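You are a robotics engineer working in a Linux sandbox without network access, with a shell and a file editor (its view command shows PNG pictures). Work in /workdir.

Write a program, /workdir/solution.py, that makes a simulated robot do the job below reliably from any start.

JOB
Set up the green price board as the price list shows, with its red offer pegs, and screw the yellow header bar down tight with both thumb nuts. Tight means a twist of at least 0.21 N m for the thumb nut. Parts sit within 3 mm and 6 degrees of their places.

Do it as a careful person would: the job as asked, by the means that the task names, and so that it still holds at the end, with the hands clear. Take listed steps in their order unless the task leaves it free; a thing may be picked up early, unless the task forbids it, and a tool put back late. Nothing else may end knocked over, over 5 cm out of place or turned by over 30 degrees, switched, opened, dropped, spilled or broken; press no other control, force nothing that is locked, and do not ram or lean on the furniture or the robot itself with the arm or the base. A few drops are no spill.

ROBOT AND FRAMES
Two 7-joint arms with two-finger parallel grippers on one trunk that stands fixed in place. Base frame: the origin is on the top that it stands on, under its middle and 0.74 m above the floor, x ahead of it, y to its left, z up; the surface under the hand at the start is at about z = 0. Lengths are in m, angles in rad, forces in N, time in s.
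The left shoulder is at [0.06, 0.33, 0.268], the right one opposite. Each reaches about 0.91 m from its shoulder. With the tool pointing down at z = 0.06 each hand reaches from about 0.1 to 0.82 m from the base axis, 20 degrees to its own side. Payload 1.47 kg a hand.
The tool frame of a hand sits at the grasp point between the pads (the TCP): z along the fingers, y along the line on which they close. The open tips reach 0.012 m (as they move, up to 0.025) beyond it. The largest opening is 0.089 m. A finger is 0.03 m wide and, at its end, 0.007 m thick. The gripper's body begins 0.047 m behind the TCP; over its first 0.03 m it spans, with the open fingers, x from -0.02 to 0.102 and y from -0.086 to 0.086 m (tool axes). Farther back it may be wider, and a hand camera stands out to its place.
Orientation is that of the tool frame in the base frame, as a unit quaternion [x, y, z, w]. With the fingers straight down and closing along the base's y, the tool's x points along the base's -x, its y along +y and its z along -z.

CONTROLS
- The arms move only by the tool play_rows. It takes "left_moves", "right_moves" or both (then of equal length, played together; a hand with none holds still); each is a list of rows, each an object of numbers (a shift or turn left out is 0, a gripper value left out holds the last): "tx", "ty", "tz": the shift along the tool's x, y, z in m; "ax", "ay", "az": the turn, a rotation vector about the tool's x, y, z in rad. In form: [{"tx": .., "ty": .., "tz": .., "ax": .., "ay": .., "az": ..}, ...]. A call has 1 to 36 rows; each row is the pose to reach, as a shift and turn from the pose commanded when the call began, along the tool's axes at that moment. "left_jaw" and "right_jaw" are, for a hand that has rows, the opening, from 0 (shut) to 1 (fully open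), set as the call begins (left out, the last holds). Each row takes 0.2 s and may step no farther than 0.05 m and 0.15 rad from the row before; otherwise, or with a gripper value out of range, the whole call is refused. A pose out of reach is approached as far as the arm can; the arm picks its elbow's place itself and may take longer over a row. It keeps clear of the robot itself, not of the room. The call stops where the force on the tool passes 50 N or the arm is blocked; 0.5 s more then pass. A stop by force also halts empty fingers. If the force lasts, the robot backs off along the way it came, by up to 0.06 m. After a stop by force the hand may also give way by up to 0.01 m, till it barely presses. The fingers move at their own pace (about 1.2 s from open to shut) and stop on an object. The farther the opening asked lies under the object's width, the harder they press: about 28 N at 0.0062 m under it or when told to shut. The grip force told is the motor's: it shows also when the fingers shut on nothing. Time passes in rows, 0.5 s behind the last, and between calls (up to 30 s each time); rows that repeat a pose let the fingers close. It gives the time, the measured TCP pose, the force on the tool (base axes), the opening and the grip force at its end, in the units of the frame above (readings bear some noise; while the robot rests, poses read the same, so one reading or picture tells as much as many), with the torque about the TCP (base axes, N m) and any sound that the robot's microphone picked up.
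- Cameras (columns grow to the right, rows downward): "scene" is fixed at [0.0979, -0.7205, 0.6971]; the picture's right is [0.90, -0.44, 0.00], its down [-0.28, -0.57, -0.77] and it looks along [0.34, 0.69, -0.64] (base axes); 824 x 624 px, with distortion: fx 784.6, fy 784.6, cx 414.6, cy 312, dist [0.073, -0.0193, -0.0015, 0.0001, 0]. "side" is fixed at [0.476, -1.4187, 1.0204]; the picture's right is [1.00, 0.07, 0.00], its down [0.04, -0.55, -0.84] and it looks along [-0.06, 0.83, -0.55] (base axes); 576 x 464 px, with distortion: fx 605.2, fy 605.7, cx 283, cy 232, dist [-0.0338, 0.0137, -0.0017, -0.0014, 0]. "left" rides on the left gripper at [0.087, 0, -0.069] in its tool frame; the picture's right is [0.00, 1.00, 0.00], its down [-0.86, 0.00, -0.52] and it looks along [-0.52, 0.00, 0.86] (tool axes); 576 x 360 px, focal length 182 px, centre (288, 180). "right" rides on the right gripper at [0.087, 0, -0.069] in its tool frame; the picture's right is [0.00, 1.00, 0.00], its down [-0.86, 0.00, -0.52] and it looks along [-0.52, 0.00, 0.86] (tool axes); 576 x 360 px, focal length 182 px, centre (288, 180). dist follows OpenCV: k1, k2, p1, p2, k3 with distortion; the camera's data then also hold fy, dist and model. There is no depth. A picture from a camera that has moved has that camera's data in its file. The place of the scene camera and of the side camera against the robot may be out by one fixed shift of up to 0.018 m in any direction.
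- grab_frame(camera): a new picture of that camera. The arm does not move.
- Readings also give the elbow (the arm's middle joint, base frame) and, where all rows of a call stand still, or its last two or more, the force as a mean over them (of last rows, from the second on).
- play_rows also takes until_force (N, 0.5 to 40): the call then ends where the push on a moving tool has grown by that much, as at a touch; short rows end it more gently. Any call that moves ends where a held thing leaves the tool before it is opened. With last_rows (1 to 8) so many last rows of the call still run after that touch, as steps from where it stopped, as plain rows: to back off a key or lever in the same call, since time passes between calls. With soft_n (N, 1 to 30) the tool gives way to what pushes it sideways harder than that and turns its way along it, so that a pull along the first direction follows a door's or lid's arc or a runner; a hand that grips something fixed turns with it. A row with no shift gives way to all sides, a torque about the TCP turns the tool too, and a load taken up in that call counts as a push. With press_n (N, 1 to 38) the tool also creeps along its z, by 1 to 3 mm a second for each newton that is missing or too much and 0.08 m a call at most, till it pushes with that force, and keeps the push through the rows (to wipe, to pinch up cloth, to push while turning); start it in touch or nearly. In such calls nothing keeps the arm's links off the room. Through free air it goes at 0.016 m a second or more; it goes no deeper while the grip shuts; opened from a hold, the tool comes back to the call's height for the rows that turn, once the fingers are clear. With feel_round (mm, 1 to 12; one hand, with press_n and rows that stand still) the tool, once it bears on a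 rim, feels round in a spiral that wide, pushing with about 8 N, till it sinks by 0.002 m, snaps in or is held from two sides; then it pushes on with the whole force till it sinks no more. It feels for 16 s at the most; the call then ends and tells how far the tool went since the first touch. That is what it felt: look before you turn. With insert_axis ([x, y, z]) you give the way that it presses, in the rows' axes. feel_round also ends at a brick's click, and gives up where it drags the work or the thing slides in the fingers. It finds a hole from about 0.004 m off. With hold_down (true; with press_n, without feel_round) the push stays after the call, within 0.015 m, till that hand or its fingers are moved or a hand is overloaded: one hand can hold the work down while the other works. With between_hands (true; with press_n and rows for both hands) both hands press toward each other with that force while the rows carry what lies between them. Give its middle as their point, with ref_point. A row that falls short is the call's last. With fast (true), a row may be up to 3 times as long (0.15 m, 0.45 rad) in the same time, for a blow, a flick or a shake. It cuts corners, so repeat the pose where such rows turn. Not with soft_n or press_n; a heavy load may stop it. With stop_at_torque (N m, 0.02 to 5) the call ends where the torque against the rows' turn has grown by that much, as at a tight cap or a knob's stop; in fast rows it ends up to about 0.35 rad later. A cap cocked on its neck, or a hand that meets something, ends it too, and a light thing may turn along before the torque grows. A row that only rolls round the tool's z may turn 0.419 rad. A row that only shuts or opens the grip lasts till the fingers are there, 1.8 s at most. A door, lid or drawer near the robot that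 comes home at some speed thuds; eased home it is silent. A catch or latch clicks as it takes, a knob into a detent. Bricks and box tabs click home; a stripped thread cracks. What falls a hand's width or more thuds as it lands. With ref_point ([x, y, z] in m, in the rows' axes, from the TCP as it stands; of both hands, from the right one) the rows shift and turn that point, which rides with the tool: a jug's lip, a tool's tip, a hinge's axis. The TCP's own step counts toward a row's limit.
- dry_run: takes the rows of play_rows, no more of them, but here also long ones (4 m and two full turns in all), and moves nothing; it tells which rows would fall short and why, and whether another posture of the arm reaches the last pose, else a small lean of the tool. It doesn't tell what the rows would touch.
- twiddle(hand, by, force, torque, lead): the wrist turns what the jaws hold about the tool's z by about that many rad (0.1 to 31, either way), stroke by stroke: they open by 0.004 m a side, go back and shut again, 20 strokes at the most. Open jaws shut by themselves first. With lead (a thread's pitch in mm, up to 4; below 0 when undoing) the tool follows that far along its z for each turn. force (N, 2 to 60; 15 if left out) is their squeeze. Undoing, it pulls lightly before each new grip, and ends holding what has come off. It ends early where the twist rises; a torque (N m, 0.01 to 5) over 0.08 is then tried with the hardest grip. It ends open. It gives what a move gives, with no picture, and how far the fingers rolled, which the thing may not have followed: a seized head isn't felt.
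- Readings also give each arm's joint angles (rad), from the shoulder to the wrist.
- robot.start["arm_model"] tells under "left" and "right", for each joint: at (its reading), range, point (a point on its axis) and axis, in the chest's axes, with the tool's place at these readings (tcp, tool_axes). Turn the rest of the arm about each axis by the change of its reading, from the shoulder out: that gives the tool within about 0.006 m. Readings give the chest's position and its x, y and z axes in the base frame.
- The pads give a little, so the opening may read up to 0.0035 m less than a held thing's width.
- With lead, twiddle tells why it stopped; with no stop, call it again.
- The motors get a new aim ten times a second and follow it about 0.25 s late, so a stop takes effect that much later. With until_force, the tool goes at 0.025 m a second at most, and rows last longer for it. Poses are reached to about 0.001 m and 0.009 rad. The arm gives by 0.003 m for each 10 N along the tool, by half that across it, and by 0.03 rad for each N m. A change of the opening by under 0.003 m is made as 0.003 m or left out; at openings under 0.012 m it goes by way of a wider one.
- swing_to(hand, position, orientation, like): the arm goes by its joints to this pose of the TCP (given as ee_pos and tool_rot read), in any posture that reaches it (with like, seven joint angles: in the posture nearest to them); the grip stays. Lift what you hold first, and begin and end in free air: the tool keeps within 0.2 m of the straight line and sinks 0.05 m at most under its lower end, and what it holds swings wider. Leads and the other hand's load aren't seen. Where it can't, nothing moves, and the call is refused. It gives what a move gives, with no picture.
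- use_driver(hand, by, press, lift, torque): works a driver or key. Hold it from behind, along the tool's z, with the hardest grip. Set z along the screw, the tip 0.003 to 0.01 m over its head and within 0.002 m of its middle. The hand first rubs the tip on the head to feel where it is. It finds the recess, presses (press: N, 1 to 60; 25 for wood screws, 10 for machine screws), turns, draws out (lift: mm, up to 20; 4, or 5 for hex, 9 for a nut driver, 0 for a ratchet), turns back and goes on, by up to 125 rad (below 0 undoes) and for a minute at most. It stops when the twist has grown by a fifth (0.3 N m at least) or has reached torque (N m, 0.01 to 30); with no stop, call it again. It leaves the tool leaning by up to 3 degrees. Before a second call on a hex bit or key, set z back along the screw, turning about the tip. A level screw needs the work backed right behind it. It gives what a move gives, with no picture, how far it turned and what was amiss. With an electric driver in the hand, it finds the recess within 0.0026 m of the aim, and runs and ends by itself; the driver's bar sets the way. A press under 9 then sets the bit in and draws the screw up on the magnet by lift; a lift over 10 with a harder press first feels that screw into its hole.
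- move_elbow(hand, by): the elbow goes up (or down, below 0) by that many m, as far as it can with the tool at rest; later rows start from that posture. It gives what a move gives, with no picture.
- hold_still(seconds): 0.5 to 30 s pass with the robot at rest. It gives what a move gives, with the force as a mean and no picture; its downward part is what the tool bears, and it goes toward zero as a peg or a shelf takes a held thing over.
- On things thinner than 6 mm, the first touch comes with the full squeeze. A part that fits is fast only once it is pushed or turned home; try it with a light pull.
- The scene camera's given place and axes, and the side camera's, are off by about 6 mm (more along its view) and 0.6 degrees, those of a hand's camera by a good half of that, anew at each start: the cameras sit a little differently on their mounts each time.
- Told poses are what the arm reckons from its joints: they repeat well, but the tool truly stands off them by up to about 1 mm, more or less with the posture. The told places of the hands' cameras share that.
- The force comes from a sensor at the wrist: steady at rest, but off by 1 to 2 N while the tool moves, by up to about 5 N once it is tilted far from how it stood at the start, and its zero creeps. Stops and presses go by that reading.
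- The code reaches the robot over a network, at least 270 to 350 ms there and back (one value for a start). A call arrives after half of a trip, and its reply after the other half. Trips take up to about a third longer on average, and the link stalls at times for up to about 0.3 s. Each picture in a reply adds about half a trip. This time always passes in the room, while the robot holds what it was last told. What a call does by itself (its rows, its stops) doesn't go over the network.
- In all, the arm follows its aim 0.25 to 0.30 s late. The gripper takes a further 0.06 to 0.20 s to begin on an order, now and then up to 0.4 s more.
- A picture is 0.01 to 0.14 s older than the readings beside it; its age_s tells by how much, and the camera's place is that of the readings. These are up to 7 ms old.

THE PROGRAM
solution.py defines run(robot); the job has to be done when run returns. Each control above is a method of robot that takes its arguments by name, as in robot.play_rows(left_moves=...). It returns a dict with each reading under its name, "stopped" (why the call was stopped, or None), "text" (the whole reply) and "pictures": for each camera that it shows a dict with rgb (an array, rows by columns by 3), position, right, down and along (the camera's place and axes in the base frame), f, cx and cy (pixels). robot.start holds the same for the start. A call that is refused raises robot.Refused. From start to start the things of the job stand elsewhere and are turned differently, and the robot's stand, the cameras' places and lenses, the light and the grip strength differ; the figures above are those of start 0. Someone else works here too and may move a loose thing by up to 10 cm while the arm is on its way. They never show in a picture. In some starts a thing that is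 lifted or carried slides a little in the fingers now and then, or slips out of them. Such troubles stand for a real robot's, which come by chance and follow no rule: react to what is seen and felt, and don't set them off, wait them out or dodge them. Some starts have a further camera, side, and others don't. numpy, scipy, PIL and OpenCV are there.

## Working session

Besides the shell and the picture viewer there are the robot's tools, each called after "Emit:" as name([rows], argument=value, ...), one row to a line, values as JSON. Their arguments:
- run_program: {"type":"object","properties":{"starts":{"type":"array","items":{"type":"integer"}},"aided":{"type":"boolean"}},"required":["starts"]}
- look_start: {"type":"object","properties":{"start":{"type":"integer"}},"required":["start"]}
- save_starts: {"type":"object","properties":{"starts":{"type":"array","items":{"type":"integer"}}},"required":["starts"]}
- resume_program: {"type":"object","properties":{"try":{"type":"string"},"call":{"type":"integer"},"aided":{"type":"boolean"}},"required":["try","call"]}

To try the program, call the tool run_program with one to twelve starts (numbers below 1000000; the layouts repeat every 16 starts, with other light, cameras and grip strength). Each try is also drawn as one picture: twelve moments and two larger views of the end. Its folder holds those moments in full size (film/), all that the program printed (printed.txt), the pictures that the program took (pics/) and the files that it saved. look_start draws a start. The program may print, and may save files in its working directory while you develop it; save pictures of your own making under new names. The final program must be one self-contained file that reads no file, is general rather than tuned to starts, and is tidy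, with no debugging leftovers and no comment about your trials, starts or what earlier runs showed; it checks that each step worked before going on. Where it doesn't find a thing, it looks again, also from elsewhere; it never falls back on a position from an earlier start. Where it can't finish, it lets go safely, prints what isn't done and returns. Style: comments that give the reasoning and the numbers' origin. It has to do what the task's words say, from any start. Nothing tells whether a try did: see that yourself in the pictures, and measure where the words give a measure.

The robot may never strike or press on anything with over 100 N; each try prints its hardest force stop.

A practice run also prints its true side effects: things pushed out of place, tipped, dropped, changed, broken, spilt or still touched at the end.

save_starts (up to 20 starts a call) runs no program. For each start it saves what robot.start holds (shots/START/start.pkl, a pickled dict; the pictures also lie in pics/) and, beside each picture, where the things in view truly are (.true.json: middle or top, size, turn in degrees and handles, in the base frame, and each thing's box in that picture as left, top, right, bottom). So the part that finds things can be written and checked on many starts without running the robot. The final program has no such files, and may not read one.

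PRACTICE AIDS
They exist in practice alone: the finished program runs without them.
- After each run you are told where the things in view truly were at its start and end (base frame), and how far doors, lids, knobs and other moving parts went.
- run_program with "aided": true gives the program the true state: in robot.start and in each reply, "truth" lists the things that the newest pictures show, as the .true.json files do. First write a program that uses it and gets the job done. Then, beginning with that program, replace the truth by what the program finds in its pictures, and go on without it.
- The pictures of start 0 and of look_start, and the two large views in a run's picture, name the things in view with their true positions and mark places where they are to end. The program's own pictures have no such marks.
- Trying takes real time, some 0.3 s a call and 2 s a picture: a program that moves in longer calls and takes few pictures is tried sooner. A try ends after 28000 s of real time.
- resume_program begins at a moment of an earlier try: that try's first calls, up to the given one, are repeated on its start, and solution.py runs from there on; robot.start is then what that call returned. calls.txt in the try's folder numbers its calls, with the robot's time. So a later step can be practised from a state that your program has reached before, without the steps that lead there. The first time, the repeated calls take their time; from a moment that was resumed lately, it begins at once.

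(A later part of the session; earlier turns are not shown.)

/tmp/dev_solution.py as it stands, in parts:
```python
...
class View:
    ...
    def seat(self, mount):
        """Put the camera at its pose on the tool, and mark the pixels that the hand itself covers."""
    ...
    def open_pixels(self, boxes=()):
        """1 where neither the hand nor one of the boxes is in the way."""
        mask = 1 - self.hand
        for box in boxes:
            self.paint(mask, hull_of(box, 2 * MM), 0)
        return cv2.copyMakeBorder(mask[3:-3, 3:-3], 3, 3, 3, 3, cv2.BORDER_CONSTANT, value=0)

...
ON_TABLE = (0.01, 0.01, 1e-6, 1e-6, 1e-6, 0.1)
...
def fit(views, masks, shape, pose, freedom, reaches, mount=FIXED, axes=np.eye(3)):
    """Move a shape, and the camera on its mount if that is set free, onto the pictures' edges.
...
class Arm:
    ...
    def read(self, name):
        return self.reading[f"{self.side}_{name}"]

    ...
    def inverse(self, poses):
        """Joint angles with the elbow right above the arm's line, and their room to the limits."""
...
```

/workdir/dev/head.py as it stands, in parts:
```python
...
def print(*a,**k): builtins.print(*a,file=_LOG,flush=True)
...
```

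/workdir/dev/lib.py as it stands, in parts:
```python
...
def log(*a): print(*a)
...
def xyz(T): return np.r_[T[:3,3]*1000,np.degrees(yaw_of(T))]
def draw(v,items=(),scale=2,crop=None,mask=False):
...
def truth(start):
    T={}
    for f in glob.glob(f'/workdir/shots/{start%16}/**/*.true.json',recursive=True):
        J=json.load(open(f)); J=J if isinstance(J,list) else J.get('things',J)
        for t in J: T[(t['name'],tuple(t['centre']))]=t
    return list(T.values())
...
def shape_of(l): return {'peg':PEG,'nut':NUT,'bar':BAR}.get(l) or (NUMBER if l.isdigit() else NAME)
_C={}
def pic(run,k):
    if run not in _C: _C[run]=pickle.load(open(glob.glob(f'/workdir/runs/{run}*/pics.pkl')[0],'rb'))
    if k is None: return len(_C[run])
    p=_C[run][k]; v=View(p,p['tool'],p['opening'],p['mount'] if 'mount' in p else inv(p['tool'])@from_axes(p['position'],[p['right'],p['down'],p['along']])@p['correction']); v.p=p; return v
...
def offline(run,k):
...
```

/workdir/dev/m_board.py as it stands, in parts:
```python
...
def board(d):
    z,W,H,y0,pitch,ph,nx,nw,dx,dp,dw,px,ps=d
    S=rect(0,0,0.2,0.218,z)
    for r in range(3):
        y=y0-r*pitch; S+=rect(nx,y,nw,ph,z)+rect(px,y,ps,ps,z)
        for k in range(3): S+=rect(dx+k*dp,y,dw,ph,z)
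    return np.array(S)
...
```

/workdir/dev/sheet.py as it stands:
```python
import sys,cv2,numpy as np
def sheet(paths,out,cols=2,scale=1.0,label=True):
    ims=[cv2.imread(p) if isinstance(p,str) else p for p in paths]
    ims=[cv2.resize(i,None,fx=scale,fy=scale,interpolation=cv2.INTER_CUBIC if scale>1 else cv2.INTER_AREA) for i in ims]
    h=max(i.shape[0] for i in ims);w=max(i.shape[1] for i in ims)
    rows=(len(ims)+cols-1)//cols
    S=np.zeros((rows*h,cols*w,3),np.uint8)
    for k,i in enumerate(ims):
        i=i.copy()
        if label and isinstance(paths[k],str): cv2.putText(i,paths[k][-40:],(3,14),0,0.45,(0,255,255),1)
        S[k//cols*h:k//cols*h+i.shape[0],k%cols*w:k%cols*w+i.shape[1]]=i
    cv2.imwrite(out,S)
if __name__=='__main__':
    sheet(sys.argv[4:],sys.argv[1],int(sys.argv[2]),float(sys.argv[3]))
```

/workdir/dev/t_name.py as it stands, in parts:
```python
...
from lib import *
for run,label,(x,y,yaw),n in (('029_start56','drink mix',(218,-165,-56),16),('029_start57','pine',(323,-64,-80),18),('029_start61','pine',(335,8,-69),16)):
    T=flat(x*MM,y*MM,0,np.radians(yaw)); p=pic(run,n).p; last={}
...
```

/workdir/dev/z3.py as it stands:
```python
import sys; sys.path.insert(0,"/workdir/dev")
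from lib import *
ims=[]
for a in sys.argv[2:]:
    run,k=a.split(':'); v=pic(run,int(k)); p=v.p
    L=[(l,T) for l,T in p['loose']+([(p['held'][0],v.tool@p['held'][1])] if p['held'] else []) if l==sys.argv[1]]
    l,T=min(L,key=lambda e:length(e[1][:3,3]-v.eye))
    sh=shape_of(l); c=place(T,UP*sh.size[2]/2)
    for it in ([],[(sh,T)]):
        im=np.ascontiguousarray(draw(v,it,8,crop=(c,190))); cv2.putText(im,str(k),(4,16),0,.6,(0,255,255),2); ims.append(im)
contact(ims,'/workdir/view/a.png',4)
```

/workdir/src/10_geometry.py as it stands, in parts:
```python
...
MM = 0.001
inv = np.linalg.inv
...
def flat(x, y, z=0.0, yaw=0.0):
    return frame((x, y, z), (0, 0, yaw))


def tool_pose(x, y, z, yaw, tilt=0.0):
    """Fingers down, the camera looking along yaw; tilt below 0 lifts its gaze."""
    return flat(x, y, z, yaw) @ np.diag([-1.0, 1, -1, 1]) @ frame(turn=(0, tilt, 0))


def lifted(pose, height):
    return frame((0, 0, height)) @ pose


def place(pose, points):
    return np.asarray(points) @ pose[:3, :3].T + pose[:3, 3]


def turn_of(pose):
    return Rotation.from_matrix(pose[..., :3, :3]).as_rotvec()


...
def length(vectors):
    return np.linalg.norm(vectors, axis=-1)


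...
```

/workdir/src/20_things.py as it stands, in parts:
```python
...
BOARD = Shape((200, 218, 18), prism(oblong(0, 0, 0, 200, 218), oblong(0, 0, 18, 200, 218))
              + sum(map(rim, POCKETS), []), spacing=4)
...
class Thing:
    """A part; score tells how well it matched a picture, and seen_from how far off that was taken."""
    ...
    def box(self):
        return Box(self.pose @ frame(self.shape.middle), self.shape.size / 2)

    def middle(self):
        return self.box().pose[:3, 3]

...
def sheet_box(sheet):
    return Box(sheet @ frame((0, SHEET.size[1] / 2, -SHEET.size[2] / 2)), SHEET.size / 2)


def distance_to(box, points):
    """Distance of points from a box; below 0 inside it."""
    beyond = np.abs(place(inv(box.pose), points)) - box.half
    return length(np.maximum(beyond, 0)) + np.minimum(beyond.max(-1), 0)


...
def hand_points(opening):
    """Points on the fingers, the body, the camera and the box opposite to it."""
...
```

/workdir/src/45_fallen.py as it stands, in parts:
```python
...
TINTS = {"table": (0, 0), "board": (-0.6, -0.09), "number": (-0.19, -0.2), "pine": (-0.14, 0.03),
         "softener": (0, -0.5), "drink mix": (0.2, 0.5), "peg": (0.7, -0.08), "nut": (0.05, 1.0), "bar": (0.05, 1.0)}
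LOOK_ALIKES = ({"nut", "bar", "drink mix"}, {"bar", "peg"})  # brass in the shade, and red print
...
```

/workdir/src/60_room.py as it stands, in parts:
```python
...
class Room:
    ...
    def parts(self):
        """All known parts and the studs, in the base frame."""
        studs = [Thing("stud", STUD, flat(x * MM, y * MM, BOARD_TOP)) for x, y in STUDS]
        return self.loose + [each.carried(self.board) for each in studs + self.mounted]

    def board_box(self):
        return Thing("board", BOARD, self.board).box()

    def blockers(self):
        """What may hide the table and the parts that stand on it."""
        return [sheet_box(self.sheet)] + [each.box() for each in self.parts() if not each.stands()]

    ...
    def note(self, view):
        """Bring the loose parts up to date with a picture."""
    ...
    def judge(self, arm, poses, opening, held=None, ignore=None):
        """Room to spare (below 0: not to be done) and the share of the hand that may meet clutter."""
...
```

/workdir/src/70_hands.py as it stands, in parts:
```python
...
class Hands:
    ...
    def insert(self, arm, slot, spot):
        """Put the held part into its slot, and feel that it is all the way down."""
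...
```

```bash
cd /workdir && awk '/grab_frame/{n++; if(n>=46&&n<=50) print "pic", n-1, $0}' runs/029_start61/calls.txt; sed -n '/no route right/,+3p' runs/029_start61/log.txt | cut -c1-200 | head -20; grep -n "plan 9" runs/029_start61/log.txt | cut -c1-200
```

```text
pic 45 296 616.1 s grab_frame
pic 46 300 643.6 s grab_frame
pic 47 317 676.5 s grab_frame
pic 48 322 682.9 s grab_frame
pic 49 332 692.5 s grab_frame
  no route right [367.7, -45.6, 100.1, -44.9] [392.0, 86.8, 105.0, 174.0]
TROUBLE Trouble there is no way to the place of the 9 [367.8, -45.7, 100.2, -44.8]
  set down [0.4, 0.1, -0.1, -0.0]
  dry run right hand would fall short: row 13, 14, 15, 16, 17, 18, 19, 20 (row 13: joint 6, 7 at its end (1 is at the shoulder); short by 0.006 m and 0.035 rad; another posture of the arm reaches the 
  no route right [332.3, 2.0, 99.9, -135.0] [230.0, -500.0, 350.0, 45.0]
  dry run right hand would fall short: row 14, 15, 16, 17, 18, 19, 20 (row 14: joint 6, 7 at its end (1 is at the shoulder); short by 0.016 m and 0.122 rad; another posture of the arm reaches the last
  dry run right hand would fall short: row 13, 14, 15, 16, 17, 18, 19, 20 (row 13: joint 6, 7 at its end (1 is at the shoulder); short by 0.048 m and 0.262 rad; another posture of the arm reaches the 
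  dry run right hand would fall short: row 13, 14, 15, 16, 17, 18, 19, 20 (row 13: joint 6, 7 at its end (1 is at the shoulder); short by 0.019 m and 0.122 rad; another posture of the arm reaches the 
  no route right [332.3, 2.0, 99.9, -135.0] [280.0, -500.0, 350.0, 45.0]
  dry run right hand would fall short: row 17, 18, 19, 20 (row 17: joint 6, 7 at its end (1 is at the shoulder); short by 0.008 m and 0.105 rad; another posture of the arm reaches the last pose)
  dry run right hand would fall short: row 17, 18, 19, 20 (row 17: joint 6, 7 at its end (1 is at the shoulder); short by 0.011 m and 0.122 rad; another posture of the arm reaches the last pose)
  dry run right hand would fall short: row 17, 18, 19, 20 (row 17: joint 6, 7 at its end (1 is at the shoulder); short by 0.02 m and 0.209 rad; another posture of the arm reaches the last pose)
  no route right [367.4, -45.8, 109.9, -44.7] [230.0, -500.0, 350.0, 45.0]
  dry run right hand would fall short: row 16, 17, 18, 19, 20 (row 16: joint 6, 7 at its end (1 is at the shoulder); short by 0.013 m and 0.122 rad; another posture of the arm reaches the last pose)
  dry run right hand would fall short: row 17, 18, 19, 20 (row 17: joint 6, 7 at its end (1 is at the shoulder); short by 0.024 m and 0.279 rad; another posture of the arm reaches the last pose)
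  dry run right hand would fall short: row 16, 17, 18, 19, 20 (row 16: joint 6, 7 at its end (1 is at the shoulder); short by 0.019 m and 0.192 rad; another posture of the arm reaches the last pose)
  no route right [367.4, -45.8, 109.9, -44.7] [280.0, -500.0, 350.0, 45.0]
  crowded 21 35
plan 9 left [332.0, 2.0, 0.0, 45.0] grip [0.0, 0.0, 35.0, 180.0] -1.00 to [50.0, -82.0, 11.0, -0.0] 3.4 t 811.1 
#61  close look True [-0.3, -0.8, 0.0, 1.1]
69:plan 9 left [240.0, 377.8, -0.0, -86.6] grip [0.0, 5.4, 33.2, -90.0] -0.97 to [332.0, -22.0, 0.0, -135.0] 1.5 t 482.8 SHIFT 1.0>1.0
224:plan 9 right [326.1, -98.6, 24.8, -96.2] grip [0.0, 14.8, -1.8, 90.0] 0.71 to [320.7, -9.3, 15.0, 135.0] 23.6 t 921.6 SHIFT -0.9>0.0
228:plan 9 right [320.7, -9.3, 15.0, 135.0] grip [0.0, 16.1, 26.9, 90.0] -0.50 to [368.0, -46.0, 0.0, 135.0] 5.0 t 956.3 SHIFT 0.0>1.0
232:plan 9 right [368.0, -46.0, 0.0, 135.0] grip [0.0, 0.0, 35.0, 180.0] -1.00 to [50.0, -82.0, 11.0, -0.0] 2.5 t 990.9 
268:plan 9 left [332.0, 2.0, 0.0, 45.0] grip [0.0, 0.0, 35.0, 180.0] -1.00 to [50.0, -82.0, 11.0, -0.0] 3.4 t 811.1 
```

```bash
cd /workdir && cat > dev/t_q6.py <<'E'
import sys; sys.path.insert(0,'/workdir/dev')
from lib import *
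run='029_start61'; J=offline(run,46); L,R=J.arms
print(L.limits.round(2).tolist())
for k in range(44,61):
    v=pic(run,k); a=L if v.p['cam']=='left' else R
    q,s=a.inverse(v.tool[None]); print(k,a.side,xyz(v.tool).round(),'%.2f'%v.tool[2,2],q[0].round(2),s.round(2))
for a,T in ((L,flat(.284,.002,0,np.radians(-45))),(R,flat(.368,-.046,0,np.radians(135)))):
  for yaw in (0,90,180,270):
    for tilt in (-60,-45,45,60):
        q,s=a.inverse((T@tool_pose(0,0,.03,np.radians(yaw),np.radians(tilt)))[None]); print(a.side,yaw,tilt,q[0].round(2),s.round(2))
E
python dev/t_q6.py; python dev/z3.py 1 029_start56:20 029_start56:24 029_start56:16 029_start56:18
```

```text
[[-3.05, 3.05], [-2.02, 2.06], [-3.05, 3.05], [-0.05, 3.16], [-3.05, 3.05], [-1.66, 3.11], [-3.05, 3.05]]
44 left [ 287. -100.  131.  -30.] -1.00 [ 1.08  0.18  0.    2.12  0.    0.85 -2.58] [0.32]
45 left [ 377. -100.  170.   30.] -1.00 [ 0.94  0.27  0.    1.88  0.    1.   -1.68] [1.22]
46 left [339. -98. 100. 107.] -0.72 [ 1.07  0.99  0.    0.97 -0.16  1.94 -0.21] [1.02]
47 left [423. -90. 130.  90.] -1.00 [ 0.86  0.38  0.    1.83 -0.    0.93 -0.71] [1.33]
48 left [378. -12. 170. 150.] -1.00 [0.82 0.06 0.   2.15 0.   0.93 0.3 ] [1.01]
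49 left [288. -12. 130.  30.] -1.00 [ 0.98 -0.05  0.    2.4  -0.    0.79 -1.64] [0.76]
50 left [244. -90. 170.  90.] -1.00 [ 1.16  0.03  0.    2.18 -0.    0.93 -0.41] [0.98]
51 left [ 288. -168.  130.  -30.] -1.00 [ 1.14  0.36  0.    1.87  0.01  0.91 -2.53] [0.38]
52 left [287.   1. 100. 136.] -1.00 [ 0.97 -0.02  0.    2.47  0.    0.69  0.2 ] [0.68]
53 right [ 286.   -1.   98. -135.] -1.00 [ 0.97 -0.02  0.    2.48 -0.    0.68  0.19] [0.68]
54 right [336.   9. 100. -68.] -1.00 [ 0.89  0.09  0.    2.34 -0.01  0.71 -1.06] [0.82]
55 right [291. 201. 104.  -6.] -1.00 [ 1.16  0.5   0.    1.74 -0.    0.91 -1.88] [1.03]
56 right [404.   2. 100. 135.] -1.00 [0.77 0.21 0.   2.18 0.   0.76 1.55] [0.98]
57 right [372. 193. 105. 174.] -1.00 [ 1.03  0.59  0.    1.59 -0.    0.96  1.14] [1.47]
58 right [ 356. -101.   96.  174.] -0.91 [0.52 0.15 0.   2.25 0.27 1.11 0.47] [0.9]
59 right [ 354.   24.   96. -135.] -0.87 [0.86 0.54 0.   1.67 0.04 1.45 0.06] [1.49]
60 right [368. -46. 100. -45.] -1.00 [ 0.74  0.04  0.    2.4  -0.    0.7  -1.61] [0.76]
left 0 -60 [ 1.19  0.84  0.    2.82  0.34 -1.53 -2.95] [-0.04]
left 0 -45 [ 1.17  0.49  0.    2.9   0.31 -1.02 -3.03] [-0.13]
left 0 45 [ 0.92  0.69  0.    1.71  0.09  1.52 -3.05] [-0.15]
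left 0 60 [ 0.9   0.94  0.    1.39  0.11  1.86 -3.05] [-0.15]
left 90 -60 [ 1.4   0.61  0.    2.05 -0.81  1.36 -0.41] [1.11]
left 90 -45 [ 1.3   0.43  0.    2.19 -0.76  1.11 -0.5 ] [0.97]
left 90 45 [ 0.63  0.32  0.    2.39  1.06  0.93 -2.6 ] [0.3]
left 90 60 [ 0.5   0.47  0.    2.3   1.12  1.18 -2.75] [0.15]
left 180 -60 [0.9  0.94 0.   1.38 0.11 1.86 0.09] [1.12]
left 180 -45 [0.92 0.7  0.   1.71 0.09 1.52 0.09] [1.36]
left 180 45 [ 1.17  0.49  0.    2.9   0.32 -1.02  0.11] [0.26]
left 180 60 [ 1.19  0.84  0.    2.82  0.34 -1.53  0.19] [0.13]
left 270 -60 [0.5  0.47 0.   2.3  1.12 1.18 0.39] [0.86]
left 270 -45 [0.63 0.32 0.   2.39 1.06 0.93 0.54] [0.77]
left 270 45 [ 1.3   0.43  0.    2.19 -0.76  1.11  2.64] [0.26]
left 270 60 [ 1.4   0.6   0.    2.04 -0.81  1.36  2.74] [0.17]
right 0 -60 [0.32 0.59 0.   2.07 0.93 1.3  0.44] [1.09]
right 0 -45 [0.42 0.43 0.   2.2  0.86 1.05 0.55] [0.96]
right 0 45 [ 1.07  0.41  0.    2.24 -0.93  1.01  2.58] [0.32]
right 0 60 [ 1.18  0.56  0.    2.13 -0.99  1.26  2.71] [0.2]
right 90 -60 [ 0.76  1.03  0.    1.21 -0.02  1.94 -0.02] [1.03]
right 90 -45 [ 0.76  0.76  0.    1.58 -0.02  1.58 -0.02] [1.29]
right 90 45 [ 0.7   0.49  0.    2.86 -0.07 -0.99 -0.02] [0.3]
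right 90 60 [ 0.7   0.82  0.    2.78 -0.07 -1.51 -0.04] [0.15]
right 180 -60 [ 1.18  0.56  0.    2.13 -0.99  1.26 -0.43] [1.03]
right 180 -45 [ 1.07  0.41  0.    2.24 -0.93  1.01 -0.56] [0.92]
right 180 45 [ 0.42  0.43  0.    2.2   0.86  1.05 -2.59] [0.31]
right 180 60 [ 0.32  0.59  0.    2.07  0.93  1.3  -2.7 ] [0.2]
right 270 -60 [ 0.7   0.82  0.    2.78 -0.07 -1.51  3.1 ] [-0.2]
right 270 -45 [ 0.7   0.49  0.    2.86 -0.07 -0.99  3.12] [-0.22]
right 270 45 [ 0.76  0.76  0.    1.58 -0.02  1.58  3.12] [-0.22]
right 270 60 [ 0.76  1.03  0.    1.21 -0.02  1.94  3.12] [-0.22]
```

```bash
cd /workdir && cat > dev/t_survey.py <<'E'
import sys; sys.path.insert(0,'/workdir/dev')
import lib
from lib import *
import os
from collections import Counter
WANT=Counter(['0','1','1','2','3','4','5','6','7','8','9','bar','drink mix','nut','nut','peg','peg','pine','softener'])
for run in sys.argv[1:]:
    txt=open(glob.glob(f'/workdir/runs/{run}*/log.txt')[0]).read(); n=txt[:txt.index('\nlist ')].count('#')
    last={}
    for i in range(pic(run,None)): last[pic(run,i).p['cam']]=pic(run,i).p['mount']
    J=offline(run,n); R=J.room; R.loose=[]; t=time.time(); lib.log=lambda *a:None
    vs=[pic(run,k) for k in range(n)]; vs=[v for v in vs if v.p['cam']=='left']+[v for v in vs if v.p['cam']=='right']
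    for v in vs: v.seat(last[v.p['cam']]); R.note(v)
    T=truth(int(run.split('start')[1])); C=Counter(t.label for t in R.loose)
    odd=[(t.label,xyz(t.pose).round().tolist(),round(t.score,2),round(t.seen_from,2)) for t in R.loose if t.label not in('6','8','nut') and min(length(t.middle()[:2]-u['centre'][:2]) for u in T)>0.004]
    print(run,'missing',dict(WANT-C),'extra',dict(C-WANT),odd,'%.0fs'%(time.time()-t),flush=True)
    lib._C.clear()
E
(python dev/t_survey.py 029_start56 029_start57 029_start58 029_start59 > /tmp/a.txt &  python dev/t_survey.py 029_start60 029_start61 029_start62 029_start63; wait; cat /tmp/a.txt)
```

```text
029_start60 missing {'bar': 1} extra {} [] 66s
029_start61 missing {'nut': 1, 'pine': 1} extra {} [] 66s
029_start62 missing {} extra {} [] 50s
029_start63 missing {} extra {'peg': 1} [('peg', [354.0, -217.0, -0.0, -0.0], np.float64(1.24), np.float64(0.41))] 53s
029_start56 missing {'drink mix': 1} extra {'1': 1} [('1', [410.0, 227.0, 0.0, 89.0], np.float64(1.46), np.float64(0.3))] 70s
029_start57 missing {'pine': 1} extra {} [] 81s
029_start58 missing {} extra {} [] 54s
029_start59 missing {} extra {} [] 42s
```

View /workdir/view/a.png

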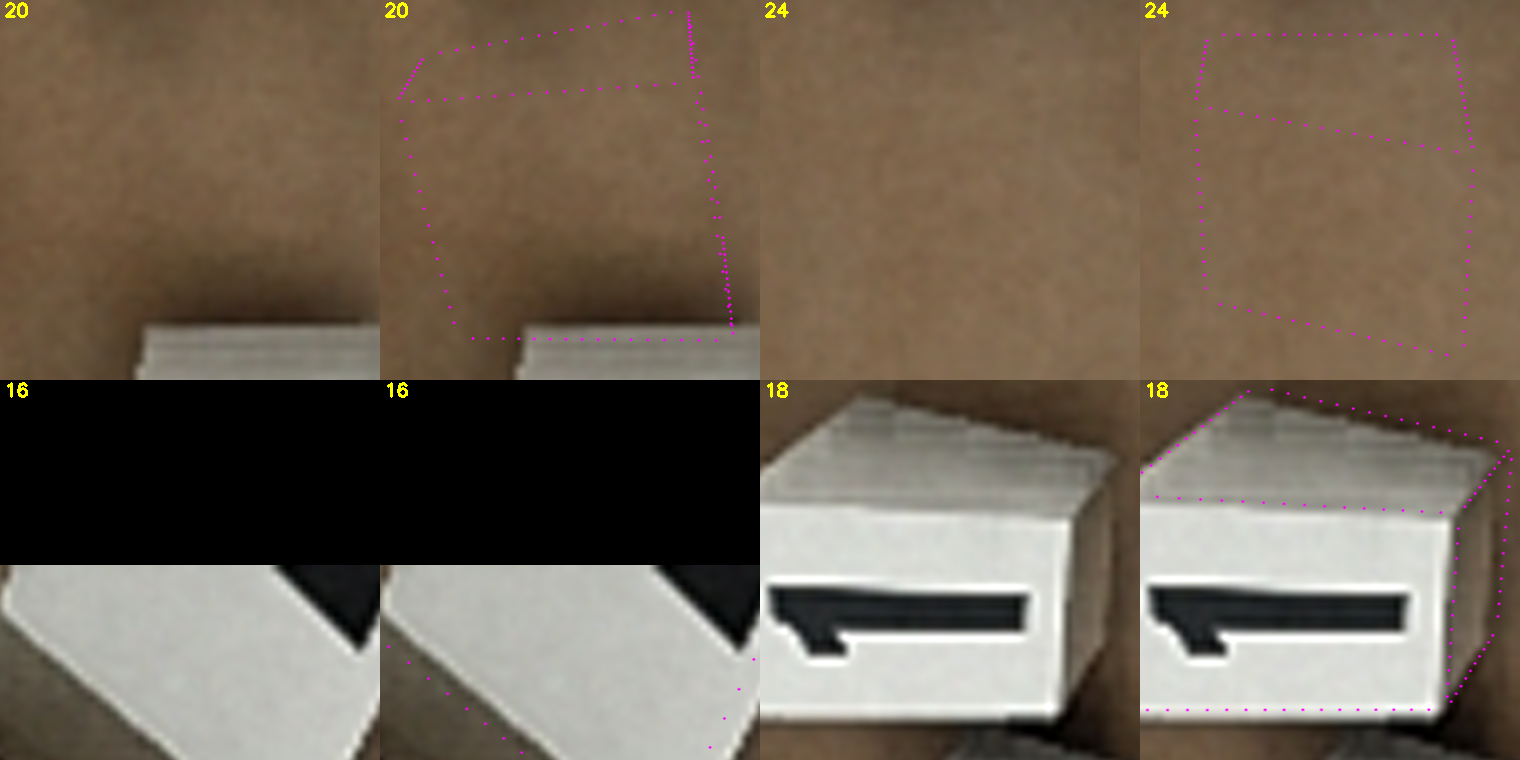

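```bash
cd /workdir && cat > dev/t_fit58.py <<'E'
import sys; sys.path.insert(0,'/workdir/dev')
from lib import *
for run,k,dz,ign in (('029_start58',34,-0.058,None),('029_start63',36,-0.065,'5')):
    J=offline(run,k); v=pic(run,k); a=J.arms[v.p['cam']=='right']; T=lifted(v.tool,dz); R=J.room
    ig=next((t for t in R.loose if t.label==ign),None)
    print(run,R.judge(a,T[None],v.opening,ignore=ig),a.inverse(T[None]))
    h=place(T,hand_points(v.opening)); print([(t.label,round(distance_to(t.box(),h).min()*1000,1)) for t in R.parts() if distance_to(t.box(),h).min()<0.01],distance_to(R.board_box(),h).min()*1000,distance_to(sheet_box(R.sheet),h).min()*1000)
run,k='029_start62',23; J=offline(run,k); v=pic(run,k); R=J.room; p=v.p
held=Thing(p['held'][0],shape_of(p['held'][0]),v.tool@p['held'][1])
m=v.open_pixels(R.blockers()+[t.box() for t in R.loose+[held]])
for reaches in ((3,2,1.2),(20,12,8,5,3,2,1.2)):
    f=fit([v],[m],BOARD,R.board,ON_TABLE,reaches); g=fit([v],[m],BOARD,f.pose,(MM,)*3+(0.005,)*3,(2,1.2)); print(xyz(inv(R.board)@f.pose),f.support,g.support,xyz(inv(f.pose)@g.pose),turn_of(inv(f.pose)@g.pose)*1000)
cv2.imwrite('/workdir/view/a.png',np.hstack([draw(v,[],4,crop=(R.board[:3,3],400)),draw(v,[(BOARD,g.pose)],4,crop=(R.board[:3,3],400))]))
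E
python dev/t_fit58.py
```

```text
029_start58 (np.float64(0.0016843255864635283), np.float64(0.0)) (array([[ 0.73, -0.05,  0.  ,  2.72,  0.  ,  0.47, -0.81]]), array([0.44]))
[('9', np.float64(8.7)), ('2', np.float64(9.7)), ('7', np.float64(2.7)), ('4', np.float64(9.1))] 3.465192707592888 159.957124302619
029_start63 (np.float64(-0.00013205662960119081), np.float64(0.18233618233618235)) (array([[ 0.2 ,  0.27,  0.  ,  2.33,  0.01,  0.54, -1.36]]), array([0.83]))
[('5', np.float64(3.7))] 76.74523231675226 5.867943370398809
[-0.47  1.26  0.   -0.19] 0.514792899408284 0.9875389408099688 [ 0.13 -1.02  2.28  0.14] [ 6.62 -0.77  2.37]
[-0.49  1.6   0.   -0.12] 0.5611940298507463 0.990625 [ 0.15 -1.35  2.27  0.07] [ 6.66 -0.76  1.14]
```

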